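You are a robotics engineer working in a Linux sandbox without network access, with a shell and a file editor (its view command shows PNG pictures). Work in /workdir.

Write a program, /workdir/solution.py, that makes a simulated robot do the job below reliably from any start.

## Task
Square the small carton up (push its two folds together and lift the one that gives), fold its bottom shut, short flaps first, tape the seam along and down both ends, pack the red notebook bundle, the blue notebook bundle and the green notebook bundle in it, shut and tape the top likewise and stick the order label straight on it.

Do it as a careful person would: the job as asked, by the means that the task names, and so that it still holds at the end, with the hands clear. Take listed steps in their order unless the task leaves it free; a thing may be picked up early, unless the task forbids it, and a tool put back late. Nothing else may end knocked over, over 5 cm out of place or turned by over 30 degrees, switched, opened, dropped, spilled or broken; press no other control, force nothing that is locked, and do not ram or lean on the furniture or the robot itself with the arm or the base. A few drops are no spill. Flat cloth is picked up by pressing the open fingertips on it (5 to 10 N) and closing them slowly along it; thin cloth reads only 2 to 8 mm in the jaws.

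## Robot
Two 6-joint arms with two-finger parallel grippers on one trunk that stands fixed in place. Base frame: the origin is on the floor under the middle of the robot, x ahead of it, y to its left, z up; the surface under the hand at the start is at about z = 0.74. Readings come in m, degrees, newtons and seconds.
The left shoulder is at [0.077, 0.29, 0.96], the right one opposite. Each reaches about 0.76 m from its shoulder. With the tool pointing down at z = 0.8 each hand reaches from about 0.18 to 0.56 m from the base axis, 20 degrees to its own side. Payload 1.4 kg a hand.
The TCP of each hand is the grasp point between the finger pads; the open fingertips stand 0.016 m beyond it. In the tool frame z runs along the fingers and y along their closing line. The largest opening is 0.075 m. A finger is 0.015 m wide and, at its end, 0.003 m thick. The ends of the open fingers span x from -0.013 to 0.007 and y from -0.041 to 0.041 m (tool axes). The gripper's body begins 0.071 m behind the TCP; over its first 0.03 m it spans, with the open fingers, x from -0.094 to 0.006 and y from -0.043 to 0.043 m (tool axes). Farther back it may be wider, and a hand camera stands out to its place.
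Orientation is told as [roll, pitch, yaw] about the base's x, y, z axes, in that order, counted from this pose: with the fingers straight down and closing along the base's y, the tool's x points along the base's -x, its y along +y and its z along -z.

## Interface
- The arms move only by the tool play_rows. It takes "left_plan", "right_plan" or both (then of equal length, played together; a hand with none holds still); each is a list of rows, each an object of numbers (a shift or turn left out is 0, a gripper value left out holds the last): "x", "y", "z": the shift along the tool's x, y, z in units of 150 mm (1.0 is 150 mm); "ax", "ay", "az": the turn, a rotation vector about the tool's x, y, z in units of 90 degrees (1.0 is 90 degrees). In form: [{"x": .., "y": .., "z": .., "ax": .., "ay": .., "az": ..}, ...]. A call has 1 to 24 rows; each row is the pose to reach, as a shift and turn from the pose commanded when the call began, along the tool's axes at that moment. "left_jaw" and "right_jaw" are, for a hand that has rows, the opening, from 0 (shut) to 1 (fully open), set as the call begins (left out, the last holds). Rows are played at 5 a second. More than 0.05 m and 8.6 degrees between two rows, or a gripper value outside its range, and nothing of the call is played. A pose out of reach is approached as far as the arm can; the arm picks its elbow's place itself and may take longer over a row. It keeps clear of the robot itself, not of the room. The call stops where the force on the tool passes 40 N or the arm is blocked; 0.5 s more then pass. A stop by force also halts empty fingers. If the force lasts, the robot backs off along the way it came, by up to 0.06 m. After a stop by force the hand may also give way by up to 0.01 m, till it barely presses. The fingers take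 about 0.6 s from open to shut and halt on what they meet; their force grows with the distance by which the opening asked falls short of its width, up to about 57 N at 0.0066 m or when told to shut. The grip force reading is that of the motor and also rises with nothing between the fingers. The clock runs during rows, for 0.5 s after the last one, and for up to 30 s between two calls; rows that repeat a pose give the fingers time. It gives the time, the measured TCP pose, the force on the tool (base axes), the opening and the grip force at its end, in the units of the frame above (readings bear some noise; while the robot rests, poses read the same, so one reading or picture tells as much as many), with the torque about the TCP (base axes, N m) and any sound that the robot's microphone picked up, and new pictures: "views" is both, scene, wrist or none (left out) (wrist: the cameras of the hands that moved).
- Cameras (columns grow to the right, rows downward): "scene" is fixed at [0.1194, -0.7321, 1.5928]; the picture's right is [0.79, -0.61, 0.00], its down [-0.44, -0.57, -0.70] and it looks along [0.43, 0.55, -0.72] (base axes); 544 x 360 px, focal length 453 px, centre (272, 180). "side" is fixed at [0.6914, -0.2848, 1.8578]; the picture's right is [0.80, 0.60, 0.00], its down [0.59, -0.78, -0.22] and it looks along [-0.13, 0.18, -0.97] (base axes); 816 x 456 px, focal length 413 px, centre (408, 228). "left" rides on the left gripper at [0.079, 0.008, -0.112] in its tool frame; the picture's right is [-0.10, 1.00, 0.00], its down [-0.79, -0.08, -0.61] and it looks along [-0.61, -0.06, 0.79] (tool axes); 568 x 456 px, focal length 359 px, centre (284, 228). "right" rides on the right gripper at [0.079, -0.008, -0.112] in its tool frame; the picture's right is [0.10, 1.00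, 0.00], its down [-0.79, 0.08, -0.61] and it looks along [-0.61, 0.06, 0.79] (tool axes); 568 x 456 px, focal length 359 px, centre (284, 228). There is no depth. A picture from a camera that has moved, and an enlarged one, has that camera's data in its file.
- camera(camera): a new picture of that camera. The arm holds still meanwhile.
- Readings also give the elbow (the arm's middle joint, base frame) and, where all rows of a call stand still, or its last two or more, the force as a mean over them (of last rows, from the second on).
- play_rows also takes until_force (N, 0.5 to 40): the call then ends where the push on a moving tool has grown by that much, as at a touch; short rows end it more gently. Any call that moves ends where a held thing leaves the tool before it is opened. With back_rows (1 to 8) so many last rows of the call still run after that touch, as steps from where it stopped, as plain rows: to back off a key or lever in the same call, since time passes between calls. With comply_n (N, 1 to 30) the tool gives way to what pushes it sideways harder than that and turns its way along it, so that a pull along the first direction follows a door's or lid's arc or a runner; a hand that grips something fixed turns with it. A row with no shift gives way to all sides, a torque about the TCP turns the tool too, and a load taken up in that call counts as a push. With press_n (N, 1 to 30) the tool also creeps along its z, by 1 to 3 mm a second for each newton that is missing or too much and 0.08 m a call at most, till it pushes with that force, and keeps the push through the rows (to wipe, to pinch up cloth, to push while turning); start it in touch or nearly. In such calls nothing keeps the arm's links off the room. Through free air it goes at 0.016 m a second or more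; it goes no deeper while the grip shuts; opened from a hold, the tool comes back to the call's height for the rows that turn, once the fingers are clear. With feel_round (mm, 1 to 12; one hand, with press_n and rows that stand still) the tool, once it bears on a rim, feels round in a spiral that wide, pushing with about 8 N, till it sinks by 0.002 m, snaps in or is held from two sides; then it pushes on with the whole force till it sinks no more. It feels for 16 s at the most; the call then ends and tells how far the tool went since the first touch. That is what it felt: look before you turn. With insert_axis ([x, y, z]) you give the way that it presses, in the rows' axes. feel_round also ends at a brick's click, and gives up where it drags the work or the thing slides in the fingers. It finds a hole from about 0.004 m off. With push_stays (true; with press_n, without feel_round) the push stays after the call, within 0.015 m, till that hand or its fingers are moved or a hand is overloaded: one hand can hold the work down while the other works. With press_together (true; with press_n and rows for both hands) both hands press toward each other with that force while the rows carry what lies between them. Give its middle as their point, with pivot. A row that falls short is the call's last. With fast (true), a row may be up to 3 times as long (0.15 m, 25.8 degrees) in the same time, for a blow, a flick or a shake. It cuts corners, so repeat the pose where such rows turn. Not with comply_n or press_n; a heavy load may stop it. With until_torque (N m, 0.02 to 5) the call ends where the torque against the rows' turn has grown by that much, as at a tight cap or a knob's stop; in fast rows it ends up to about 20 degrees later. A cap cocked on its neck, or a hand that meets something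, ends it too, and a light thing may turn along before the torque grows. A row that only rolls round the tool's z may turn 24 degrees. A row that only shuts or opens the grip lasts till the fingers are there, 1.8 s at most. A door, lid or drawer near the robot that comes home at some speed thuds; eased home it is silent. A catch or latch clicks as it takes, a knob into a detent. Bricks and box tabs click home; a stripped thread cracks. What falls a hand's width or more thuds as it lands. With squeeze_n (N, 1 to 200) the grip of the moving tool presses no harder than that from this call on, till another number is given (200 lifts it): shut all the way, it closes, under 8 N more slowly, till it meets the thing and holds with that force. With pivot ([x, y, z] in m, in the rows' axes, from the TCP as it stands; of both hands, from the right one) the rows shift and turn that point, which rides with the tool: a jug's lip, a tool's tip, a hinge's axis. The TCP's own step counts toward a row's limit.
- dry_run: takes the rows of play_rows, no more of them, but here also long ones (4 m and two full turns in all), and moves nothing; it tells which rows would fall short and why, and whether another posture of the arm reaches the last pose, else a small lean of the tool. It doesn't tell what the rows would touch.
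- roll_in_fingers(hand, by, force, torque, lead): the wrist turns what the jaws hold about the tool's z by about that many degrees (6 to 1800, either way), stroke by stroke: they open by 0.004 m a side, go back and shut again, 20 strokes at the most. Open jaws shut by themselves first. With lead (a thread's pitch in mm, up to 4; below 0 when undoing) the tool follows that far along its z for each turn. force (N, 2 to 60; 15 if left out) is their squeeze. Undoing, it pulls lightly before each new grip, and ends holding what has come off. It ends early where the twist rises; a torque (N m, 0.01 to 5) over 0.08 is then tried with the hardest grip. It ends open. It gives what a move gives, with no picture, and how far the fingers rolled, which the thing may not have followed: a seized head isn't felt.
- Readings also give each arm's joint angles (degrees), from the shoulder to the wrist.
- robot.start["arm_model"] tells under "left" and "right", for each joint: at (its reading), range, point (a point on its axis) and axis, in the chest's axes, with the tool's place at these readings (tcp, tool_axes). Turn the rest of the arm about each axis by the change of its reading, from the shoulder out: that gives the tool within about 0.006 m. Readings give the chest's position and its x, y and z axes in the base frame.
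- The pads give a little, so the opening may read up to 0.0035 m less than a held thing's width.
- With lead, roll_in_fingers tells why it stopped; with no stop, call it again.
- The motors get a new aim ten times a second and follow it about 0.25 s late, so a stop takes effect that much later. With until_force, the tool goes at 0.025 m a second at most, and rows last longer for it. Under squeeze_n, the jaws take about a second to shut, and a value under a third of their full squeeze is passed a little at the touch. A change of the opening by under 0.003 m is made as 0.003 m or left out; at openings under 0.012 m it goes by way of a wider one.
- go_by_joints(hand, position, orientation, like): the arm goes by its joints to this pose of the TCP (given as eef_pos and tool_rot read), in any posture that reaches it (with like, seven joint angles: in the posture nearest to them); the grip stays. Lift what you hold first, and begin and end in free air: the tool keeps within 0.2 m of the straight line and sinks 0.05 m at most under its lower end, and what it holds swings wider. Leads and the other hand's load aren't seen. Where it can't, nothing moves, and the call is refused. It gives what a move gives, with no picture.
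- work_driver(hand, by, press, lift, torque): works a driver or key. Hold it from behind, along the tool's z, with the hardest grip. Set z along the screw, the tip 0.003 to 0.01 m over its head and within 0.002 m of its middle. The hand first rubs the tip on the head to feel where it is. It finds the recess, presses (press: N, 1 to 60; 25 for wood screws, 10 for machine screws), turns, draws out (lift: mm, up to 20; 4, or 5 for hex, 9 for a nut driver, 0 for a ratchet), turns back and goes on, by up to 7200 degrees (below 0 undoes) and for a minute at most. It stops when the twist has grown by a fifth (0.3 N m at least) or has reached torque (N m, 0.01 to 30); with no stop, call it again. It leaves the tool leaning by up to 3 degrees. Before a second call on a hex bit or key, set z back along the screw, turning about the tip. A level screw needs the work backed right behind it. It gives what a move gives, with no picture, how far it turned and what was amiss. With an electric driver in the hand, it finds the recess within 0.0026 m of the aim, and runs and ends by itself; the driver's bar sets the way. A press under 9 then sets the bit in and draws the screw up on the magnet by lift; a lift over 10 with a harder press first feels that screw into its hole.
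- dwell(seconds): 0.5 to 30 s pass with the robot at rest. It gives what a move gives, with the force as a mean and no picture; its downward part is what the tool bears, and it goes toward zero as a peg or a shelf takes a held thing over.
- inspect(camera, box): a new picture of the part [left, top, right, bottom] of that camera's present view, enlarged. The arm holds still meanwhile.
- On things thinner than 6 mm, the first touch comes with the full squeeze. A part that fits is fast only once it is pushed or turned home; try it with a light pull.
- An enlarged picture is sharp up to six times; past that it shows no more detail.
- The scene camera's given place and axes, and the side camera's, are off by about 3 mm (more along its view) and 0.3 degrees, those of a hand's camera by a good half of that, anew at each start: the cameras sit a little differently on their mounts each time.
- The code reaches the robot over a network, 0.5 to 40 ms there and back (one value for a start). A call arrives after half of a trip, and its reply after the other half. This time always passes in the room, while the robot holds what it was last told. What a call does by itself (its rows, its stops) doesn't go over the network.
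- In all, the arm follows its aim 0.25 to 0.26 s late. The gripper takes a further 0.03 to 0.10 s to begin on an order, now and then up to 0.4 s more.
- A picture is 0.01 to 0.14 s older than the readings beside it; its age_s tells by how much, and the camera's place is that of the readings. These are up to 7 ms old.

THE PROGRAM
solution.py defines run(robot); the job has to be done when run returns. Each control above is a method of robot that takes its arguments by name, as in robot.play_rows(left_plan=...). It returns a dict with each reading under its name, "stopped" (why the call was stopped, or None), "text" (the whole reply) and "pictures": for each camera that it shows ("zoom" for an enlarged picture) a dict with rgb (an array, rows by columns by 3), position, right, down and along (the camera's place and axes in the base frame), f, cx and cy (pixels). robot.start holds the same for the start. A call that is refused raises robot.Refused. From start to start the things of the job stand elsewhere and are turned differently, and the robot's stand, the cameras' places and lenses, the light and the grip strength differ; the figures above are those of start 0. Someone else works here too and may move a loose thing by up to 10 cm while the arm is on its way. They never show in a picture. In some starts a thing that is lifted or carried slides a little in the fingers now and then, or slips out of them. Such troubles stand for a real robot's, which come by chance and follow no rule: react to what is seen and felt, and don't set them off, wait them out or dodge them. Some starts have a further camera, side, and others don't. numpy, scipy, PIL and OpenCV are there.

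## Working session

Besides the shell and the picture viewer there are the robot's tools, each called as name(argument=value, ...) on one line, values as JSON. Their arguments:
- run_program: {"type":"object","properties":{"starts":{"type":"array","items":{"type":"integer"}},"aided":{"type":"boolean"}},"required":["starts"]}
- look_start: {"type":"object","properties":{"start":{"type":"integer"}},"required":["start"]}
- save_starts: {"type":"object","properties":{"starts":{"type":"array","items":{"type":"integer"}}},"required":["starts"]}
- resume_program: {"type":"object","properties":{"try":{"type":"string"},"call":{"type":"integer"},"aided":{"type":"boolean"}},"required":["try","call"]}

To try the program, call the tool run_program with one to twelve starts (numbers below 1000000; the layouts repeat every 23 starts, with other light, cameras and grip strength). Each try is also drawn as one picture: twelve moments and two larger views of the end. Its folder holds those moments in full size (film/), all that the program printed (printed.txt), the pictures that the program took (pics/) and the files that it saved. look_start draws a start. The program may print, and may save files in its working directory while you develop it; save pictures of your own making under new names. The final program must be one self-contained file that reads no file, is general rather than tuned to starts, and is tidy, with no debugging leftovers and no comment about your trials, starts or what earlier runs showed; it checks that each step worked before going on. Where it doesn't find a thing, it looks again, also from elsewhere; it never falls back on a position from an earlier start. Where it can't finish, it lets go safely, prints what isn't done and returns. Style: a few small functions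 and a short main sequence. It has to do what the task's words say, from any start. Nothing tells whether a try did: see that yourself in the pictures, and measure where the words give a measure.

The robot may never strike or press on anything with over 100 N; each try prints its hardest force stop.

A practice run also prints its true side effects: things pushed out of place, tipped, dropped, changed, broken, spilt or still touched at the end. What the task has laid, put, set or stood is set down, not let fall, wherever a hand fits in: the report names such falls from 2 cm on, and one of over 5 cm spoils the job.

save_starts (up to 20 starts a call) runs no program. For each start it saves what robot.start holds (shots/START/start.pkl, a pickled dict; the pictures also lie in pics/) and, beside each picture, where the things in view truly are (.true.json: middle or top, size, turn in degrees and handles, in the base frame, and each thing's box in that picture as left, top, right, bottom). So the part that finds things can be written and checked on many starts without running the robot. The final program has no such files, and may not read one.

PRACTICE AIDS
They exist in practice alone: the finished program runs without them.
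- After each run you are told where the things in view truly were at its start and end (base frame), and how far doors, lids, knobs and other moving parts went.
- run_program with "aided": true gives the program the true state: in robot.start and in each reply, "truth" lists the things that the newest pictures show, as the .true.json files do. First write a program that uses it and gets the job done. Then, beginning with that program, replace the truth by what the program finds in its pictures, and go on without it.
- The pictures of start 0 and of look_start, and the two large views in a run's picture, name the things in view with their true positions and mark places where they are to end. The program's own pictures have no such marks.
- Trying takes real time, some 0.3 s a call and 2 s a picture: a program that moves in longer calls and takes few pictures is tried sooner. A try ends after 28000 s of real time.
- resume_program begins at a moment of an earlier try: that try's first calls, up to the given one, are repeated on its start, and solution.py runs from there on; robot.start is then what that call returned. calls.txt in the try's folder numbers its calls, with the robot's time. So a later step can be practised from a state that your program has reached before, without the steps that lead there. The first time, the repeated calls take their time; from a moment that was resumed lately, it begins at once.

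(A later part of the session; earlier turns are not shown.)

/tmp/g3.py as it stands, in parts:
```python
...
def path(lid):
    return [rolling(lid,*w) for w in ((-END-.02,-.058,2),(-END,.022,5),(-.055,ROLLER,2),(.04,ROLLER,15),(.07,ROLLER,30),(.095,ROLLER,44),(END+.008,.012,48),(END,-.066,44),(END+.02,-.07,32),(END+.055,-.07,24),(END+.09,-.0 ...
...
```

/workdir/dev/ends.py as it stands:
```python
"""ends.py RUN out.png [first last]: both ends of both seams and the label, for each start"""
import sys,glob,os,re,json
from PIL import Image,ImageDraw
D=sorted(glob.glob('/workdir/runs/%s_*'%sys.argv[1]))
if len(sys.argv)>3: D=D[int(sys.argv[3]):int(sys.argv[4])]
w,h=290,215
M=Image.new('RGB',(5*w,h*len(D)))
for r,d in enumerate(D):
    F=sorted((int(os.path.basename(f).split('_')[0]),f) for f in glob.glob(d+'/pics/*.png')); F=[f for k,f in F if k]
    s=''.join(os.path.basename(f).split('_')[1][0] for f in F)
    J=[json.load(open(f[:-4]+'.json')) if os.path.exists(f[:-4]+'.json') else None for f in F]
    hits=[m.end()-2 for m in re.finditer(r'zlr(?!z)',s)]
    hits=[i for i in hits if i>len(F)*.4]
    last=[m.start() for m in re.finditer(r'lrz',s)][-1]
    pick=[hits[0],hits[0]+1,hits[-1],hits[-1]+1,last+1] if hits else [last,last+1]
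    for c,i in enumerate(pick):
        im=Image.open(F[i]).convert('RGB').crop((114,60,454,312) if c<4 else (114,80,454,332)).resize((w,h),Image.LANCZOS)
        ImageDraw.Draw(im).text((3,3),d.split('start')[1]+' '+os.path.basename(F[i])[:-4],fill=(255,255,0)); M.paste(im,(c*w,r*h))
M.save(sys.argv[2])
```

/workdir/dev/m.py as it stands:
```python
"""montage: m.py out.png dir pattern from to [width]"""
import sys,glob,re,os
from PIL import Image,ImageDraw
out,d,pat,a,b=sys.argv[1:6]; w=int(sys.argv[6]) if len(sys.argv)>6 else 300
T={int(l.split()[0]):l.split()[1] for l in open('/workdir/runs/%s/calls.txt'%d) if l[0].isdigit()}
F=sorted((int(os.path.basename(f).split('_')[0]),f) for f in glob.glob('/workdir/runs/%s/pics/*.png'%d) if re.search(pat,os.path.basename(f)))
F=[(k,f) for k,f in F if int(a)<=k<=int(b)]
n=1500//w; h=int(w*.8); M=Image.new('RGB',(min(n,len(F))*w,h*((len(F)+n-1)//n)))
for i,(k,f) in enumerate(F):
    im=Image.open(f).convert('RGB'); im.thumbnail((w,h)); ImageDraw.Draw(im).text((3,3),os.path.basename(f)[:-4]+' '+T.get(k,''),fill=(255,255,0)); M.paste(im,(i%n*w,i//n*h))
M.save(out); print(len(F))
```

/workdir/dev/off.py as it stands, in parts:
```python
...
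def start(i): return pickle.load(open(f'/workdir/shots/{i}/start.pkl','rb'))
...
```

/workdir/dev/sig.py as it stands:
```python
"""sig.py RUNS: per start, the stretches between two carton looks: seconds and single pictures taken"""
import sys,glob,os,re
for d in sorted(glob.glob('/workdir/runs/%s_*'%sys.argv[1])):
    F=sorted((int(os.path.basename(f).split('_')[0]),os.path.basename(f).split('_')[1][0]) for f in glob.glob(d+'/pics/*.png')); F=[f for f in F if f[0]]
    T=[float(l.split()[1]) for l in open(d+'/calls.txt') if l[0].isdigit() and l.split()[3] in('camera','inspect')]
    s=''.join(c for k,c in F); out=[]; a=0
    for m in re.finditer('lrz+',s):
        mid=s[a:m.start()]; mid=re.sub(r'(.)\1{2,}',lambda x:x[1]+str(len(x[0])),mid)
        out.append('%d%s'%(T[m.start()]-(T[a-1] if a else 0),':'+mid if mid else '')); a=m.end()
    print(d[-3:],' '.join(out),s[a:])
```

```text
truly, at the end (base frame, m): small carton middle [0.494, -0.224, 0.797], turned -79.0 degrees; notebook bundle middle [0.422, -0.291, 0.793], turned 99.0 degrees; small carton inside top [0.414, -0.24, 0.748], turned -79.0 degrees; notebook bundle middle [0.407, -0.238, 0.79], turned -80.0 degrees; notebook bundle middle [0.393, -0.186, 0.793], turned -81.0 degrees; order label middle [0.447, -0.236, 0.855], turned -170.0 degrees; small carton right top flap middle [0.427, -0.312, 0.849], turned to 89.9 degrees (shut 90.0, open 0.0); small carton back top flap middle [0.374, -0.252, 0.853], turned to 90.2 degrees (shut 90.0, open 0.0); small carton right wall middle [0.436, -0.352, 0.797], turned to 88.4 degrees (shut 90.0, open 0.0); small carton back wall middle [0.334, -0.26, 0.797], turned to 91.6 degrees (shut 90.0, open 0.0); small carton front top flap middle [0.454, -0.232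, 0.853], turned to 90.2 degrees (shut 90.0, open 0.0); red tape gun middle [0.466, -0.564, 0.769], turned 10.0 degrees; small carton left top flap middle [0.401, -0.172, 0.849], turned to 89.9 degrees (shut 90.0, open 0.0); small carton back bottom flap middle [0.374, -0.252, 0.742], turned to 90.0 degrees (shut 90.0, open 0.0); small carton front bottom flap middle [0.454, -0.232, 0.742], turned to 90.0 degrees (shut 90.0, open 0.0); small carton left wall middle [0.392, -0.133, 0.797], turned to 88.4 degrees (shut 90.0, open 0.0)
truly, parts that move: small carton left bottom flap turns from 90 (shut) to 0 (open) degrees: 0 at the start, 0 to 114.9 on the way, 89.7 at the end; small carton front bottom flap turns from 90 (shut) to 0 (open) degrees: 0 at the start, 0 to 90.3 on the way, 90 at the end; small carton left wall turns from 90 (shut) to 0 (open) degrees: 2 at the start, 2 to 135 on the way, 88.4 at the end; small carton back bottom flap turns from 90 (shut) to 0 (open) degrees: 0 at the start, 0 to 90.3 on the way, 90 at the end; small carton right bottom flap turns from 90 (shut) to 0 (open) degrees: -0 at the start, -0.4 to 114.7 on the way, 89.7 at the end; small carton back wall turns from 90 (shut) to 0 (open) degrees: 178 at the start, 45 to 178 on the way, 91.6 at the end; small carton left top flap turns from 90 (shut) to 0 (open) degrees: 0 at the start, -1.5 to 95.7 on the way, 89.9 at the end; small carton right wall turns from 90 (shut) to 0 (open) degrees: 2 at the start, 2 to 135 on the way, 88.4 at the end
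The carton is packed, taped and labelled.

start 421: the program ran to its end; ended at 1156 s after 758 calls; force stops 0; side effects: none; picture: runs/109_start421/film.png
truly, at the start (base frame, m): small carton middle [0.489, -0.076, 0.742], turned -89.0 degrees; notebook bundle middle [0.475, 0.105, 0.786], turned -87.0 degrees; small carton inside top [0.439, -0.077, 0.823], turned -89.0 degrees; notebook bundle middle [0.399, 0.255, 0.786], turned -104.0 degrees; notebook bundle middle [0.488, 0.391, 0.786], turned 44.0 degrees; order label middle [0.672, 0.199, 0.815], turned -95.0 degrees; small carton left bottom flap middle [0.396, -0.047, 0.748], turned to 0.0 degrees (shut 90.0, open 0.0); small carton front bottom flap middle [0.392, -0.077, 0.742], turned to 0.0 degrees (shut 90.0, open 0.0); small carton left wall middle [0.488, -0.046, 0.748], turned to 2.0 degrees (shut 90.0, open 0.0); small carton back bottom flap middle [0.395, -0.237, 0.751], turned to 0.0 degrees (shut 90.0, open 0.0); small carton right bottom flap middle [0.4, -0.267, 0.745], turned to -0.0 degrees (shut 90.0, open 0.0); small carton back wall middle [0.491, -0.236, 0.751], turned to 178.0 degrees (shut 90.0, open 0.0); small carton left top flap middle [0.581, -0.044, 0.748], turned to 0.0 degrees (shut 90.0, open 0.0); small carton right wall middle [0.492, -0.266, 0.745], turned to 2.0 degrees (shut 90.0, open 0.0); small carton front top flap middle [0.585, -0.074, 0.742], turned to 0.0 degrees (shut 90.0, open 0.0); small carton back top flap middle [0.588, -0.234, 0.751], turned to 0.0 degrees (shut 90.0, open 0.0)
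truly, at the end (base frame, m): small carton middle [0.49, -0.226, 0.797], turned -79.0 degrees; notebook bundle middle [0.417, -0.298, 0.793], turned -81.0 degrees; small carton inside top [0.409, -0.241, 0.748], turned -79.0 degrees; notebook bundle middle [0.401, -0.245, 0.79], turned -79.0 degrees; notebook bundle middle [0.394, -0.19, 0.793], turned 99.0 degrees; order label middle [0.436, -0.24, 0.855], turned -171.0 degrees; small carton right top flap middle [0.422, -0.313, 0.849], turned to 89.9 degrees (shut 90.0, open 0.0); small carton back top flap middle [0.37, -0.253, 0.853], turned to 90.2 degrees (shut 90.0, open 0.0); small carton right wall middle [0.43, -0.353, 0.797], turned to 88.4 degrees (shut 90.0, open 0.0); small carton back wall middle [0.33, -0.26, 0.797], turned to 91.6 degrees (shut 90.0, open 0.0); small carton front top flap middle [0.45, -0.234, 0.853], turned to 90.2 degrees (shut 90.0, open 0.0); small carton left top flap middle [0.398, -0.173, 0.849], turned to 89.9 degrees (shut 90.0, open 0.0); small carton back bottom flap middle [0.37, -0.253, 0.742], turned to 90.0 degrees (shut 90.0, open 0.0); red tape gun middle [0.57, -0.429, 0.769], turned 8.0 degrees; small carton front bottom flap middle [0.45, -0.234, 0.742], turned to 90.0 degrees (shut 90.0, open 0.0); small carton left wall middle [0.389, -0.133, 0.797], turned to 88.4 degrees (shut 90.0, open 0.0)
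truly, parts that move: small carton left bottom flap turns from 90 (shut) to 0 (open) degrees: 0 at the start, 0 to 114.5 on the way, 89.7 at the end; small carton front bottom flap turns from 90 (shut) to 0 (open) degrees: 0 at the start, 0 to 90.3 on the way, 90 at the end; small carton left wall turns from 90 (shut) to 0 (open) degrees: 2 at the start, 2 to 135 on the way, 88.4 at the end; small carton back bottom flap turns from 90 (shut) to 0 (open) degrees: 0 at the start, 0 to 90.3 on the way, 90 at the end; small carton right bottom flap turns from 90 (shut) to 0 (open) degrees: -0 at the start, -0 to 114.8 on the way, 89.7 at the end; small carton back wall turns from 90 (shut) to 0 (open) degrees: 178 at the start, 45 to 178 on the way, 91.6 at the end; small carton left top flap turns from 90 (shut) to 0 (open) degrees: 0 at the start, -0.7 to 95.5 on the way, 89.9 at the end; small carton right wall turns from 90 (shut) to 0 (open) degrees: 2 at the start, 2 to 135 on the way, 88.4 at the end
The carton is packed, taped and labelled.

start 422: the program ran to its end; ended at 1069 s after 698 calls; force stops 0; side effects: none; picture: runs/109_start422/film.png
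truly, at the start (base frame, m): small carton middle [0.432, -0.101, 0.742], turned -98.0 degrees; notebook bundle middle [0.52, 0.083, 0.786], turned 98.0 degrees; small carton inside top [0.383, -0.094, 0.823], turned -98.0 degrees; notebook bundle middle [0.449, 0.367, 0.786], turned 124.0 degrees; notebook bundle middle [0.48, 0.21, 0.786], turned -33.0 degrees; order label middle [0.661, 0.195, 0.815], turned -80.0 degrees; small carton left bottom flap middle [0.344, -0.059, 0.748], turned to 0.0 degrees (shut 90.0, open 0.0); small carton front bottom flap middle [0.337, -0.088, 0.742], turned to 0.0 degrees (shut 90.0, open 0.0); small carton back bottom flap middle [0.315, -0.246, 0.751], turned to 0.0 degrees (shut 90.0, open 0.0); small carton left wall middle [0.436, -0.071, 0.748], turned to 2.0 degrees (shut 90.0, open 0.0); small carton back wall middle [0.41, -0.259, 0.751], turned to 178.0 degrees (shut 90.0, open 0.0); small carton left top flap middle [0.528, -0.084, 0.748], turned to 0.0 degrees (shut 90.0, open 0.0); small carton front top flap middle [0.527, -0.114, 0.742], turned to 0.0 degrees (shut 90.0, open 0.0); small carton back top flap middle [0.506, -0.273, 0.751], turned to 0.0 degrees (shut 90.0, open 0.0); label feeder middle [0.686, 0.199, 0.777], turned -80.0 degrees
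truly, at the end (base frame, m): small carton middle [0.496, -0.223, 0.797], turned -79.0 degrees; notebook bundle middle [0.421, -0.293, 0.793], turned 100.0 degrees; small carton inside top [0.416, -0.239, 0.748], turned -79.0 degrees; notebook bundle middle [0.412, -0.238, 0.79], turned 102.0 degrees; notebook bundle middle [0.4, -0.185, 0.793], turned -80.0 degrees; order label middle [0.445, -0.239, 0.855], turned -170.0 degrees; small carton right top flap middle [0.429, -0.311, 0.849], turned to 89.9 degrees (shut 90.0, open 0.0); small carton back top flap middle [0.377, -0.251, 0.853], turned to 90.2 degrees (shut 90.0, open 0.0); small carton right wall middle [0.438, -0.351, 0.797], turned to 88.3 degrees (shut 90.0, open 0.0); small carton back wall middle [0.337, -0.259, 0.797], turned to 91.7 degrees (shut 90.0, open 0.0); small carton front top flap middle [0.456, -0.231, 0.853], turned to 90.2 degrees (shut 90.0, open 0.0); small carton left top flap middle [0.404, -0.171, 0.849], turned to 89.9 degrees (shut 90.0, open 0.0); small carton back bottom flap middle [0.377, -0.251, 0.742], turned to 90.0 degrees (shut 90.0, open 0.0); red tape gun middle [0.557, -0.523, 0.769], turned -5.0 degrees; small carton front bottom flap middle [0.456, -0.231, 0.742], turned to 90.0 degrees (shut 90.0, open 0.0); small carton left wall middle [0.395, -0.131, 0.797], turned to 88.3 degrees (shut 90.0, open 0.0)
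truly, parts that move: small carton left bottom flap turns from 90 (shut) to 0 (open) degrees: 0 at the start, -0.9 to 116.8 on the way, 89.7 at the end; small carton front bottom flap turns from 90 (shut) to 0 (open) degrees: 0 at the start, 0 to 90.3 on the way, 90 at the end; small carton back bottom flap turns from 90 (shut) to 0 (open) degrees: 0 at the start, 0 to 90.3 on the way, 90 at the end; small carton left wall turns from 90 (shut) to 0 (open) degrees: 2 at the start, 2 to 135 on the way, 88.3 at the end; small carton back wall turns from 90 (shut) to 0 (open) degrees: 178 at the start, 45 to 178 on the way, 91.7 at the end; small carton left top flap turns from 90 (shut) to 0 (open) degrees: 0 at the start, -0.7 to 95.6 on the way, 89.9 at the end; small carton front top flap turns from 90 (shut) to 0 (open) degrees: 0 at the start, -1 to 90.3 on the way, 90.2 at the end; small carton back top flap turns from 90 (shut) to 0 (open) degrees: 0 at the start, -5.4 to 90.3 on the way, 90.2 at the end
The carton is packed, taped and labelled.

start 423: the program ran to its end; ended at 1119 s after 729 calls; force stops 0; side effects: none; picture: runs/109_start423/film.png
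truly, at the start (base frame, m): small carton middle [0.466, -0.25, 0.742], turned -96.0 degrees; notebook bundle middle [0.414, -0.061, 0.786], turned 62.0 degrees; small carton inside top [0.416, -0.245, 0.823], turned -96.0 degrees; notebook bundle middle [0.405, 0.032, 0.786], turned -90.0 degrees; notebook bundle middle [0.529, 0.142, 0.786], turned 141.0 degrees; order label middle [0.619, -0.046, 0.815], turned -78.0 degrees; small carton left bottom flap middle [0.377, -0.211, 0.748], turned to 0.0 degrees (shut 90.0, open 0.0); small carton front bottom flap middle [0.37, -0.241, 0.742], turned to 0.0 degrees (shut 90.0, open 0.0); small carton left wall middle [0.469, -0.22, 0.748], turned to 2.0 degrees (shut 90.0, open 0.0); small carton back bottom flap middle [0.354, -0.4, 0.751], turned to 0.0 degrees (shut 90.0, open 0.0); small carton right bottom flap middle [0.355, -0.43, 0.745], turned to -0.0 degrees (shut 90.0, open 0.0); small carton back wall middle [0.45, -0.409, 0.751], turned to 178.0 degrees (shut 90.0, open 0.0); small carton left top flap middle [0.561, -0.229, 0.748], turned to 0.0 degrees (shut 90.0, open 0.0); small carton front top flap middle [0.562, -0.259, 0.742], turned to 0.0 degrees (shut 90.0, open 0.0); small carton right wall middle [0.447, -0.439, 0.745], turned to 2.0 degrees (shut 90.0, open 0.0); small carton back top flap middle [0.546, -0.418, 0.751], turned to 0.0 degrees (shut 90.0, open 0.0)
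truly, at the end (base frame, m): small carton middle [0.495, -0.325, 0.797], turned -77.0 degrees; notebook bundle middle [0.431, -0.396, 0.793], turned 102.0 degrees; small carton inside top [0.416, -0.343, 0.748], turned -77.0 degrees; notebook bundle middle [0.414, -0.347, 0.79], turned -74.0 degrees; notebook bundle middle [0.401, -0.293, 0.793], turned 101.0 degrees; order label middle [0.445, -0.335, 0.855], turned -167.0 degrees; small carton back top flap middle [0.377, -0.356, 0.853], turned to 90.2 degrees (shut 90.0, open 0.0); small carton right top flap middle [0.431, -0.415, 0.849], turned to 89.9 degrees (shut 90.0, open 0.0); small carton front top flap middle [0.456, -0.334, 0.853], turned to 90.2 degrees (shut 90.0, open 0.0); small carton back wall middle [0.337, -0.365, 0.797], turned to 91.6 degrees (shut 90.0, open 0.0); small carton right wall middle [0.441, -0.454, 0.797], turned to 88.4 degrees (shut 90.0, open 0.0); small carton left top flap middle [0.401, -0.275, 0.849], turned to 89.9 degrees (shut 90.0, open 0.0); small carton back bottom flap middle [0.377, -0.356, 0.742], turned to 90.0 degrees (shut 90.0, open 0.0); small carton left wall middle [0.391, -0.236, 0.797], turned to 88.4 degrees (shut 90.0, open 0.0); small carton front bottom flap middle [0.456, -0.334, 0.742], turned to 90.0 degrees (shut 90.0, open 0.0); small carton left bottom flap middle [0.401, -0.275, 0.745], turned to 89.7 degrees (shut 90.0, open 0.0)
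truly, parts that move: small carton left bottom flap turns from 90 (shut) to 0 (open) degrees: 0 at the start, -0.9 to 116.3 on the way, 89.7 at the end; small carton front bottom flap turns from 90 (shut) to 0 (open) degrees: 0 at the start, -0.3 to 90.3 on the way, 90 at the end; small carton left wall turns from 90 (shut) to 0 (open) degrees: 2 at the start, 2 to 135 on the way, 88.4 at the end; small carton back bottom flap turns from 90 (shut) to 0 (open) degrees: 0 at the start, -0.1 to 90.3 on the way, 90 at the end; small carton right bottom flap turns from 90 (shut) to 0 (open) degrees: -0 at the start, -0.1 to 115 on the way, 89.7 at the end; small carton back wall turns from 90 (shut) to 0 (open) degrees: 178 at the start, 45 to 178 on the way, 91.6 at the end; small carton left top flap turns from 90 (shut) to 0 (open) degrees: 0 at the start, -1.1 to 95.5 on the way, 89.9 at the end; small carton front top flap turns from 90 (shut) to 0 (open) degrees: 0 at the start, -0.1 to 90.3 on the way, 90.2 at the end
The carton is packed, taped and labelled.
```

```bash
cd /workdir && cmp solution.py dev/final_109.py && echo same && ls runs/109_start412 && python3 dev/sig.py 109 && python3 dev/ends.py 109 /tmp/a.png 0 6 && python3 dev/ends.py 109 /tmp/b.png 6 12
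```

```text
same
calls.txt
film
film.png
pics
printed.txt
solution.py
412 125:r10zzl14r3llr3 21 21 4:r 40 25 24 53 21 195:rlrlr3zr4zzrr 24 28:lr 27 25 131:l11 58 23 110:rlrlr 26 86:lrl3 rrr
413 157:r10zzl15rrl6 21 30:r3 41 30 23 55 24 112:rlrlr 25 20 28:lr 28 24 126:l9 55 27 107:rlrlr 28 85:lrl3 rrr
414 137:r10zzl14r3llr3 22 4:r 41 27 27 56 22 114:rlrlr 23 26:lr 24 24 117:l9 54 23 110:rlrlr 26 88:lrl3 rrr
415 153:r10zzl14rl4r3 21 4:r 40 29 25 53 23 113:rlrlr 29 29:lr 28 24 130:l9 56 23 110:rlrlr 26 86:lrl3 rrr
416 154:r10zzl14rl4r3 20 4:r 40 21 27 27 55 25 114:rlrlr 25 29:lr 26 26 124:l9 56 25 109:rlrlr 27 84:lrl3 rrr
417 109:r10zzl14r3ll 20 27:r3 40 21 27 25 53 22 113:rlrlr 28 30:lr 28 25 124:l9 56 25 107:rlrlr 26 85:lrl3 rrr
418 128:r10zzl14rllr3 21 4:r 41 28 24 55 26 110:rlrlr 27 28:lr 28 26 127:l9 55 24 109:rlrlr 28 86:lrl3 rrr
419 157:r10zzl14rl4r3 21 4:r 41 23 25 24 52 22 109:rlrlr 27 29:lr 25 27 122:l11 54 23 107:rlrlr 26 84:lrl3 rrrrrzrr
420 157:r10zzl15rl4r3 19 4:r 41 29 25 53 24 114:rlrlr 27 29:lr 28 24 105:l9 54 25 111:rlrlr 28 85:lrl3 rrr
421 133:r10zzl15rrllr3 22 4:r 42 19 29 26 55 25 109:rlrlr 26 27:lr 28 26 123:l9 54 26 24 24 108:rlrlr 27 87:lrl3 rrr
422 130:r10zzl14rrllr3 20 4:r 41 27 25 54 21 110:rlrlr 27 28:lr 27 28 128:l11 53 27 109:rlrlr 28 83:lrl3 rrr
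423 155:r10zzl14rrl6 23 25:r3 41 26 26 54 24 111:rlrlr 27 31:lr 28 28 122:l9 54 25 106:rlrlr 29 86:lrl3 rrr
```

View /tmp/a.png

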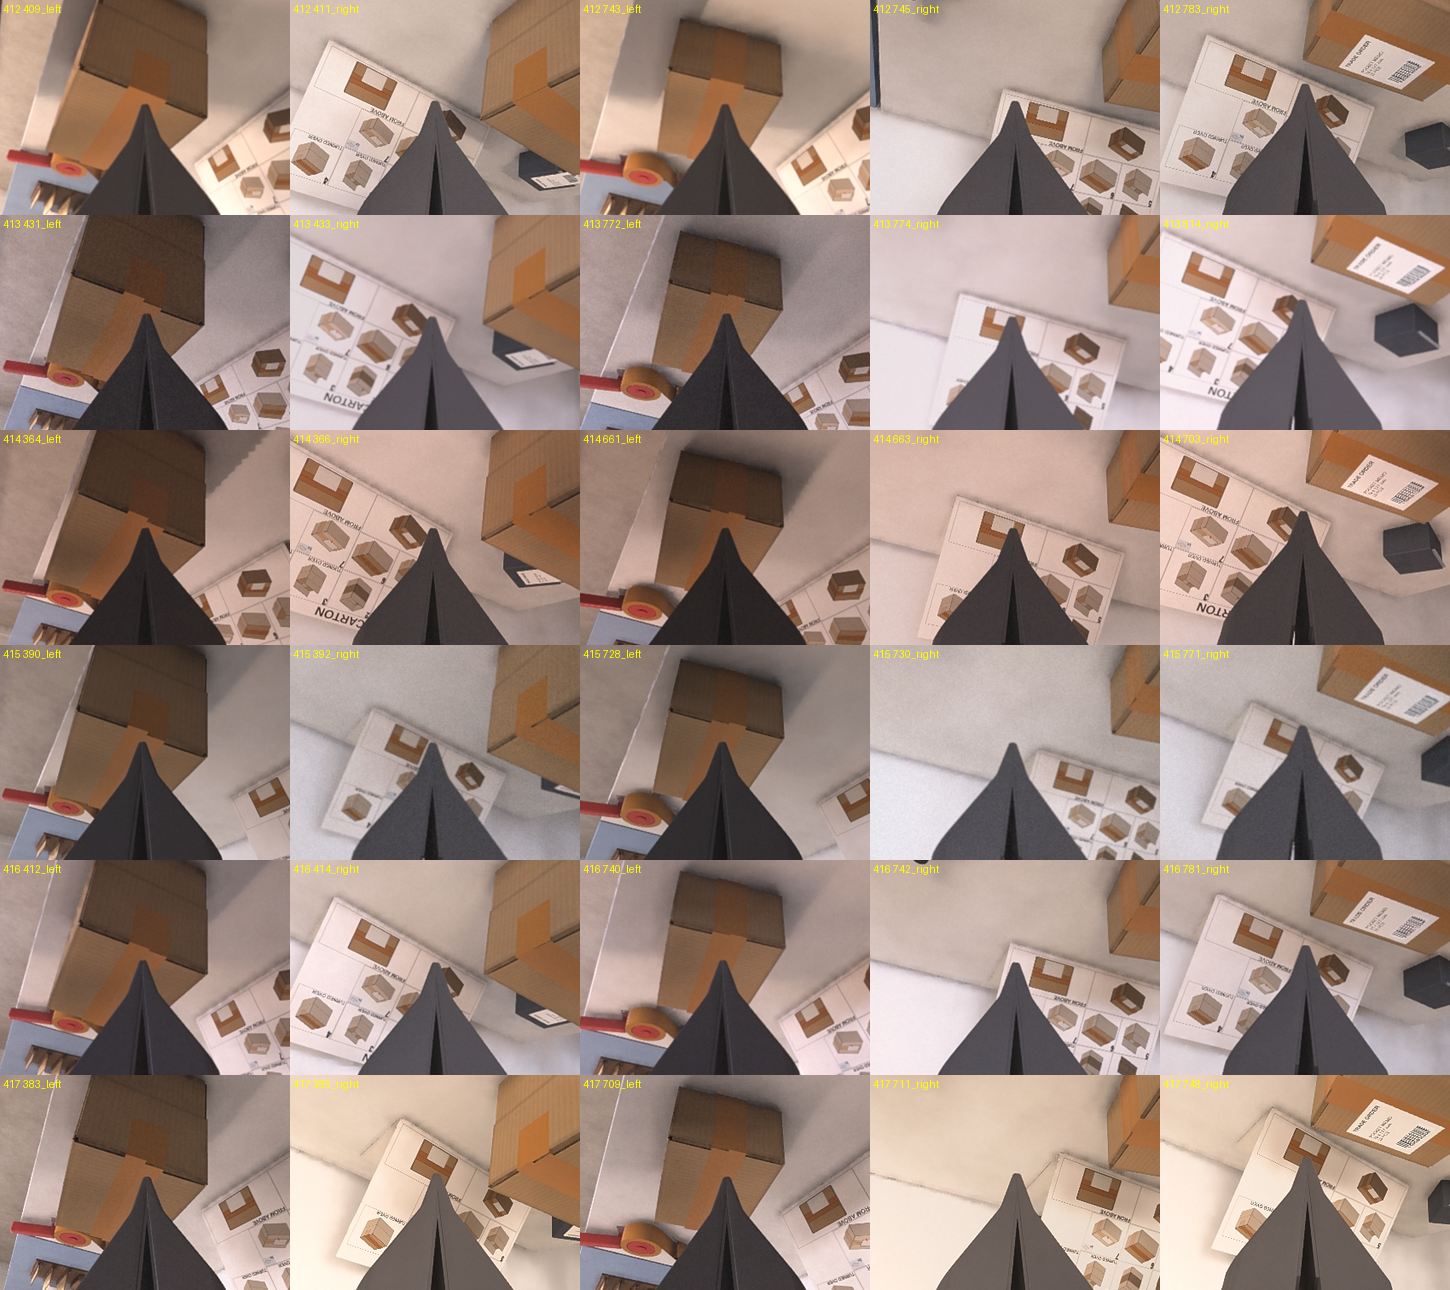

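View /tmp/b.png

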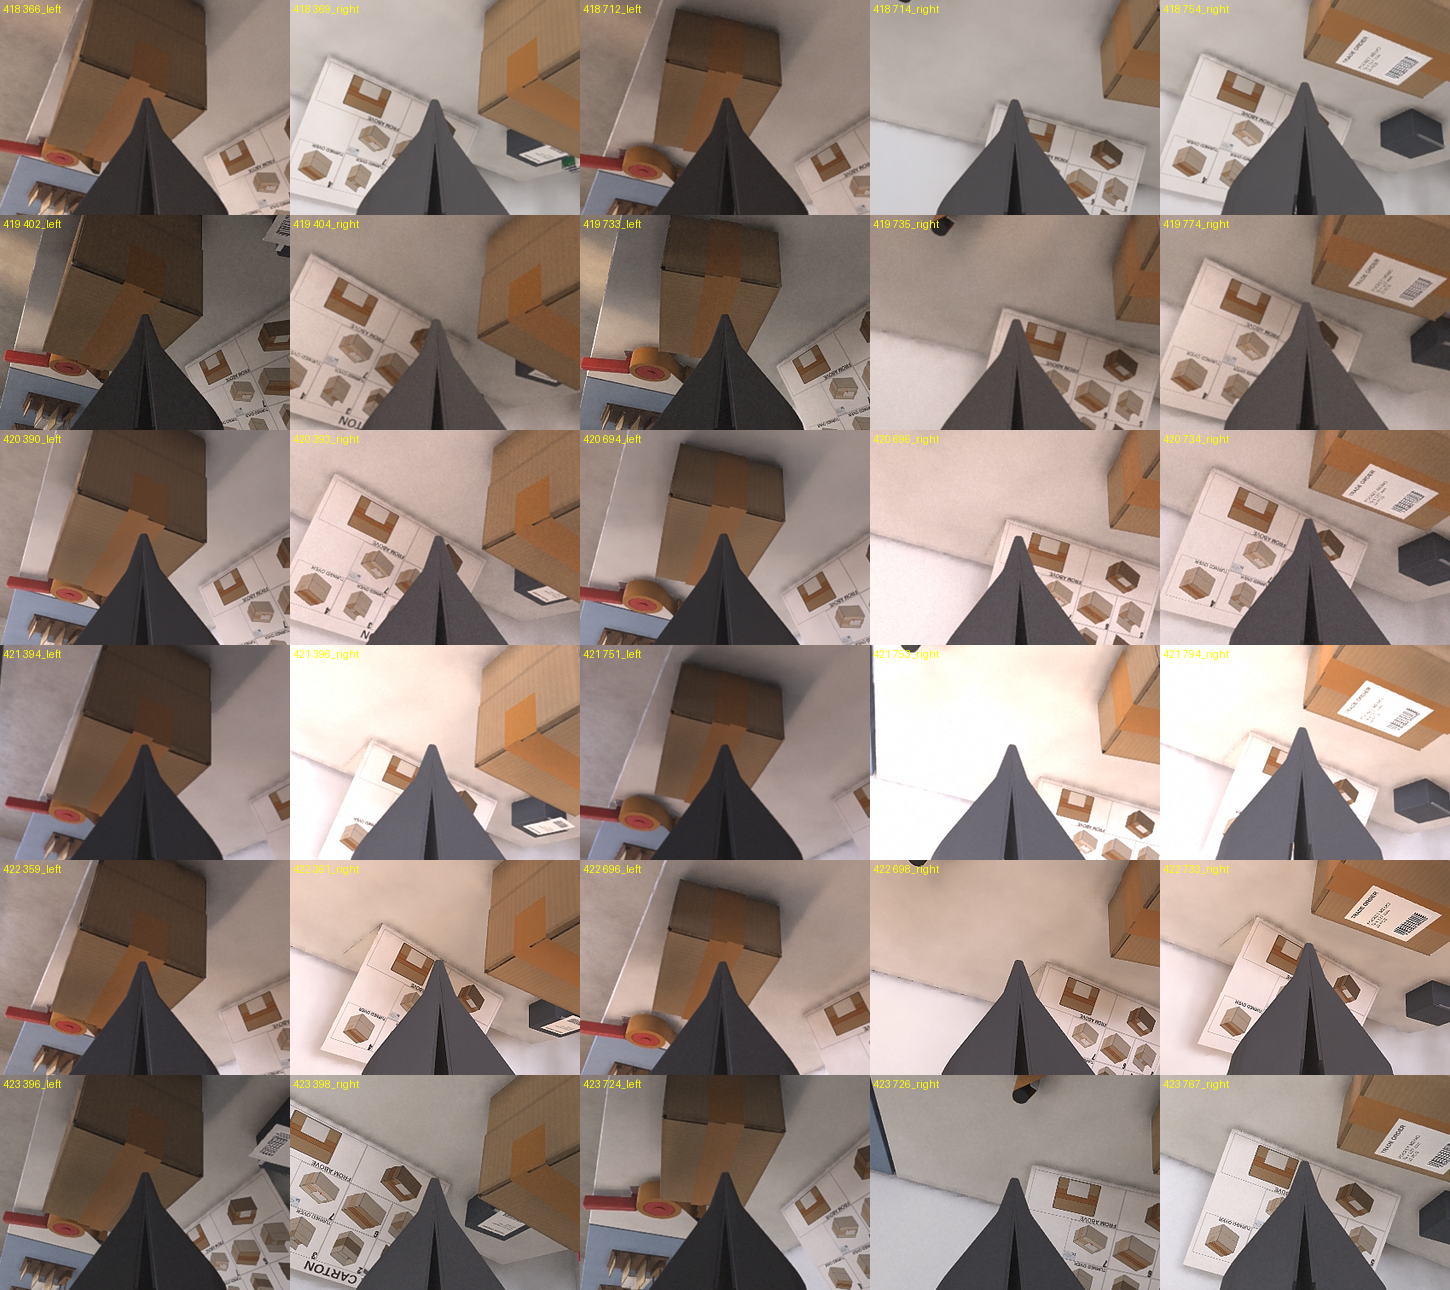

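```bash
cd /workdir && cat src/8_tape.py
```

```text
# ---------------------------------------------------------------- taping

END = HALF_LENGTH + ROLLER
TAPE_HALF_WIDTH = 0.024
TAPING_GRIP = gun_grip(0.19, 20, 180)


def taping_place(job):
    """Where the right hand can roll the gun along the whole seam, clear of the label feeder."""
    place = work_place(job, 0.47, -0.125, 52)
    return place.shifted(1.3 * min(0, place.local(job.label.at(FEEDER))[:, 0].min() - 0.1) * Y)


def rolling(lid, along, height, lean, ahead=0.0, down=0.0):
    """The aim that has the gun's roller in line with the seam and its handle leaning ahead."""
    gun = axes(-X, -cos(lean) * Z - sin(lean) * Y)
    return lid @ Pose(np.array([0, along, height]), gun @ TAPING_GRIP.R, ahead * Y - down * Z)


def astride_seam(lid, down, height=0.006):
    """The aim at which the left hand has one finger on each long flap."""
    return lid @ Pose(np.array([0, 0.03, height]), from_end(1, 32), -down * Z)


def beside_seam(lid, down, height=0.004):
    return lid @ Pose(np.array([0.06, 0.05, height]), pointing(-55, -35, -82), -down * Z)


def bring_gun(job, lid):
    """Takes the gun to the far end of the seam. The left hand's camera shows how far it has turned in the fingers."""
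    hands, arm = job.hands, job.hands.right
    take_gun(job, job.gun @ TAPING_GRIP)
    arm.carry(arm.weight, arm.weight_at, Pose(FINGERTIP + TAPING_GRIP.local(GUN_ROLLER)))
    hands.go(right=gun_way(job, lid) + [rolling(lid, -END - 0.02, 0.012, 2)])
    view = job.eyes.take("left")
    view.clear[:] = True
    places = np.arange(-0.04, 0.04, 0.001)
    edges = band_edges(view, arm.now.p + 0.008 * Z + np.outer(places, lid.R[:, 0]), lid.R[:, 0], np.arange(0.002, 0.012, 0.002))
    gunrep('pic %.0f %.2f' % (1e3 * places[np.argmax(edges)], edges.max()), lid)
    if edges.max() > 0.2:
        droop = places[np.argmax(edges)] / (lid.R[:, 0] @ arm.now.R @ np.cross(Y, arm.tip.p))
        arm.carry(arm.weight, arm.weight_at, Pose(ZERO, rot(Y, np.degrees(droop))) @ arm.tip)
    hands.go(right=rolling(lid, -END - 0.02, -0.06, 2))
    hands.settle("right")


def band_edges(view, middles, across, margins):
    """By how much a band as wide as the tape, at each of these middles, is more strongly coloured than what is beside it."""
    inner, outer = (view.sample(abs(view.tint), middles[:, None] + np.outer(np.outer((-1, 1), TAPE_HALF_WIDTH + side * margins), across))
                    for side in (-1, 1))
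    return np.nan_to_num(inner - outer).mean(1)


def gun_way(job, lid):
    """Aims for the roller that keep the gun low over the table, from its stand till it is upright by the carton."""
    def turned(yaw, pitch):
        middle = work_place(job, 0.43, lid.p[1] - 0.38, yaw, inset=0.07)
        return middle @ Pose((0.065 + 0.12 * sin(pitch)) * Z, rot(Y, pitch)) @ Pose(-GUN_MIDDLE)

    guns = job.gun.shifted(0.035 * Z), turned(70, 0), turned(110, 22), turned(170, 58), turned(lid.yaw + 165, 90)
    beside = rolling(lid @ Pose(-0.1 * X), -END - 0.035, TABLE + 0.06 - lid.p[2], 8)
    return [gun @ Pose(GUN_ROLLER, TAPING_GRIP.R) for gun in guns] + [beside]


def lay_gun_down(job, lid):
    hands = job.hands
    hands.go(right=[rolling(lid, END + 0.05, 0.04, 15), rolling(lid, 0.05, 0.05, 10), rolling(lid @ Pose(-0.1 * X), -END - 0.035, 0.04, 8)]
             + gun_way(job, lid)[::-1])
    hands.right.carry(hands.right.weight, hands.right.weight_at)
    set_down(job, "right", job.gun @ TAPING_GRIP)


def hold_flaps_down(job):
    """Presses the long flaps down with the left hand. Tells where the lid is, and whether it is shut."""
    lid = job.lid.shifted(0.002 * Z)
    job.hands.swing("left", astride_seam(lid, 0, 0.085), left_jaw=0.066)
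    job.hands.settle("left")
    job.hands.go(left=[astride_seam(lid, 0, 0.045), astride_seam(lid, 5, 0.015), astride_seam(lid, 17)], step=0.01)
    seam, sureness = fit_seam(job.eyes.take("left"), lid)
    log('seam %.2f' % sureness, 1e3 * lid.local(seam.p)[0], seam.yaw - lid.yaw, true_lid(lid))
    return (seam, True) if sureness > 0.4 else (lid, job.stance.upper == SHUT)


def fit_seam(view, lid):
    """The lid, by the dark gap between its flaps; and how sure that is."""
    def seam(aside, turn):
        return lid @ Pose(aside * X, rot(Z, turn))

    def score(guesses):
        places = np.array([(*place.p[:2], place.yaw) for place in starmap(seam, guesses)])
        return contrast(view, view.light, gap, places, lid.p[2] - TABLE)

    gap = np.array([[(beside, y, 0), (0, y, 0)] for y in np.arange(-0.06, 0.1, 0.01) for beside in (-0.005, 0.005)])
    values, sureness = climb(score, block(np.arange(-0.025, 0.025, 0.001), np.arange(-8, 8, 0.5)), (0.0005, 0.25))
    return Sighting(seam(*values), sureness)


def roll_on_end(job, lid, side, heights, lean, against):
    """Rolls tape along an end wall against the left hand, and follows the wall where it gives way. Tells where the lid then is.

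    against: how far off the seam to aim at first, as the arm yields sideways and upward to its own push.
    """
    hands, holding = job.hands, job.hands.left.aim
    for height in heights:
        hands.go(holding.pushing(holding.push + 2.5 * side * lid.R[:, 1]),
                 rolling(lid @ Pose(against), side * END, height, lean, -5.5 * side), step=0.008)
        gunrep('wall', lid)
        across, along, up = lid.local(hands.right.now.p)
        if up > 0:
            break
        against = against - 0.4 * across * X - 0.8 * (up - height) * Z
        lid = lid @ Pose(side * np.clip(side * along - END, -0.012, 0) * Y)
    hands.go(holding, rolling(lid, side * END, heights[-1], lean), step=0.008)
    return lid


def haul(hands, aim):
    """Takes the roller through the air, against the pull of the tape."""
    hands.go(right=aim, step=0.008)
    hands.go(right=aim.shifted(aim.p - hands.right.now.p), step=0.008)


def tape_first_end(job, lid):
    """Rolls tape up the far end and onto the seam. Tells where the lid then is."""
    hands = job.hands
    lid = roll_on_end(job, lid, -1, (-0.058, -0.038, -0.019), 2, -0.009 * X - 0.004 * Z)
    for along in (-0.102, -0.094, -0.086):
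        hands.go(right=rolling(lid, -END, -0.008, 2))
        haul(hands, rolling(lid, -END, 0.017, 5))
        haul(hands, rolling(lid, along, 0.015, 8))
        gunrep('over', lid)
        hands.go(right=[rolling(lid, along, 0.008, 8), rolling(lid @ Pose(0.002 * X), along, 0.01, 8, 0.7, 7)], step=0.008)
        gunrep('land', lid)
        if lid.local(hands.right.now.p)[2] > -0.003:
            hands.go(right=rolling(lid @ Pose(-0.003 * X), -0.06, ROLLER, 2, 1.5, 7), step=0.008)
            gunrep('top', lid)
            return lid
    raise Failed("the tape gun does not get over the carton's edge")


def roll_along_seam(hands, lid):
    """Rolls tape along the seam, and steers against what the roller strays. Tells at what height it felt the lid."""
    against, heights = -0.002 * lid.R[:, 0], []
    for along, lean in ((-0.02, 7), (0.02, 13), (0.05, 22), (0.074, 32), (0.094, 39)):
        aim = rolling(lid, along, ROLLER, lean, 0.6, 7.2)
        hands.go(right=aim.shifted(against), step=0.01)
        gunrep('mid', lid)
        stray = hands.right.now.p - aim.p
        against = against - 0.5 * stray * (X + Y)
        heights.append(stray[2])
    return lid.shifted(np.median(heights) * Z)


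def tape_seam_and_second_end(job, lid):
    """Steadies the carton beside the seam, rolls on along it and down the near end, and cuts the tape."""
    hands = job.hands
    hands.go(left=[astride_seam(lid, 0), astride_seam(lid, 0, 0.03)])
    hands.go(left=beside_seam(lid, 0, 0.03), left_jaw=0)
    hands.go(left=[beside_seam(lid, 0), beside_seam(lid, 16)], step=0.01)
    lid = roll_along_seam(hands, lid)
    hands.go(right=[rolling(lid, 0.105, ROLLER, 42), rolling(lid, END + 0.008, 0.012, 46)], step=0.006)
    haul(hands, rolling(lid, END + 0.003, -0.02, 46))
    gunrep('edge', lid)
    lid = roll_on_end(job, lid, 1, (-0.02, -0.033, -0.046, -0.058), 46, -0.011 * X - 0.008 * Z)
    aside = lid @ Pose(0.03 * X)
    hands.go(right=[rolling(lid, END + 0.02, -0.068, 32), rolling(aside, END + 0.09, -0.068, 15)], step=0.01)
    gunrep('cut', lid)
    hands.go(left=[beside_seam(lid, 0), beside_seam(lid, 0, 0.03), beside_seam(lid @ Pose(0.045 * X), 0, 0.04)])
    return lid


def tape_seen(job):
    """Whether a band of stronger colour shows all along the seam and down both ends."""
    def band(view, middle, normal):
        card, left, right, more_card = view.sample(abs(view.tint), job.lid.at(middle + np.outer((-0.055, -0.008, 0.008, 0.055), X)))
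        facing = unit(job.lid.local(view.pose.p) - middle) @ normal > 0.25
        return np.nan_to_num(min(left, right) - (card + more_card) / 2) * facing

    views = job.views + [view_from_side(job, name, job.lid.at(side * HALF_LENGTH * Y - 0.04 * Z), 0.27) for name, side in SIDE.items()]
    spots = [(along * Y, Z) for along in np.linspace(-0.1, 0.1, 11)]
    spots += [(HALF_LENGTH * end - depth * Z, end) for end in (-Y, Y) for depth in (0.012, 0.026, 0.04)]
    log('tape', (100 * np.array([max(band(view, *spot) for view in views) for spot in spots])).astype(int), job.hands.heard)
    return all(any(band(view, *spot) > 0.07 for view in views) for spot in spots)


def tape(job, afterward):
    """Tapes the upper seam, and turns the carton to where it is needed afterward."""
    for _ in range(8):
        move_carton(job, taping_place(job))
        mark('turned%d' % job.stance.lower)
        move_gun(job, gun_stand(job))
        lid, shut = hold_flaps_down(job)
        with minding_gun(job):
            if shut:
                bring_gun(job, lid)
                lid = tape_seam_and_second_end(job, tape_first_end(job, lid))
                lay_gun_down(job, lid)
        job.hands.go(left=[job.hands.left.aim.pushing(ZERO).shifted(up * Z) for up in (0, 0.04)] + [astride_seam(lid, 0, 0.095)])
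        with suppress(Failed):
            move_gun(job, gun_stand(job))
        expect_carton(job, job.carton, job.stance._replace(upper=SHUT), job.stance._replace(upper=SPRUNG))
        if job.stance.upper == SHUT:
            move_carton(job, afterward)
            if tape_seen(job):
                return
    raise Failed("the tape does not hold")


def tape_bottom(job):
    tape(job, work_place(job, 0.37, -0.16))


def tape_top(job):
    tape(job, labelling_place(job))
```

```bash
cd /workdir && cat > /tmp/x.py <<'E'
import glob,os,re
from PIL import Image,ImageDraw
w,h=136*2,110*2
rows=[]
for st in (412,419,422):
    d='runs/109_start%d'%st
    F=[f for k,f in sorted((int(os.path.basename(f).split('_')[0]),f) for f in glob.glob(d+'/pics/*.png')) if k]
    s=''.join(os.path.basename(f).split('_')[1][0] for f in F)
    m=[m for m in re.finditer(r'l{12}rz',s) if m.start()>len(s)*.4][0]
    rows+= [(st,f) for f in F[m.start():m.start()+11]]+[None]
d='runs/109_start423'
M=Image.new('RGB',(6*250,200*6))
for i,x in enumerate(rows):
    if x is None: x=(423,d+'/pics/726_right.png') if i==len(rows)-1 else None
    if not x: continue
    im=Image.open(x[1]).convert('RGB').resize((250,200)); ImageDraw.Draw(im).text((3,3),'%d %s'%(x[0],os.path.basename(x[1])),fill=(255,255,0)); M.paste(im,(i%6*250,i//6*200))
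M.save('/tmp/a.png')
E
python3 /tmp/x.py; ls runs/109_start412/pics | grep png | awk -F_ '$1>260 && $1<410' | tr '\n' ' '; python3 dev/m.py /tmp/b.png 109_start419 'right|zoom' 775 900 250; python3 dev/m.py /tmp/c.png 109_start412 'right|zoom' 330 390 250
```

```text
263_left.png 265_right.png 266_zoom.png 267_zoom.png 269_right.png 276_left.png 282_right.png 290_left.png 335_right.png 337_right.png 339_right.png 340_zoom.png 344_right.png 357_right.png 359_right.png 361_right.png 362_zoom.png 363_zoom.png 370_right.png 384_right.png 387_left.png 389_right.png 390_zoom.png 391_zoom.png 403_left.png 405_right.png 406_zoom.png 407_zoom.png 409_left.png 10
14
```

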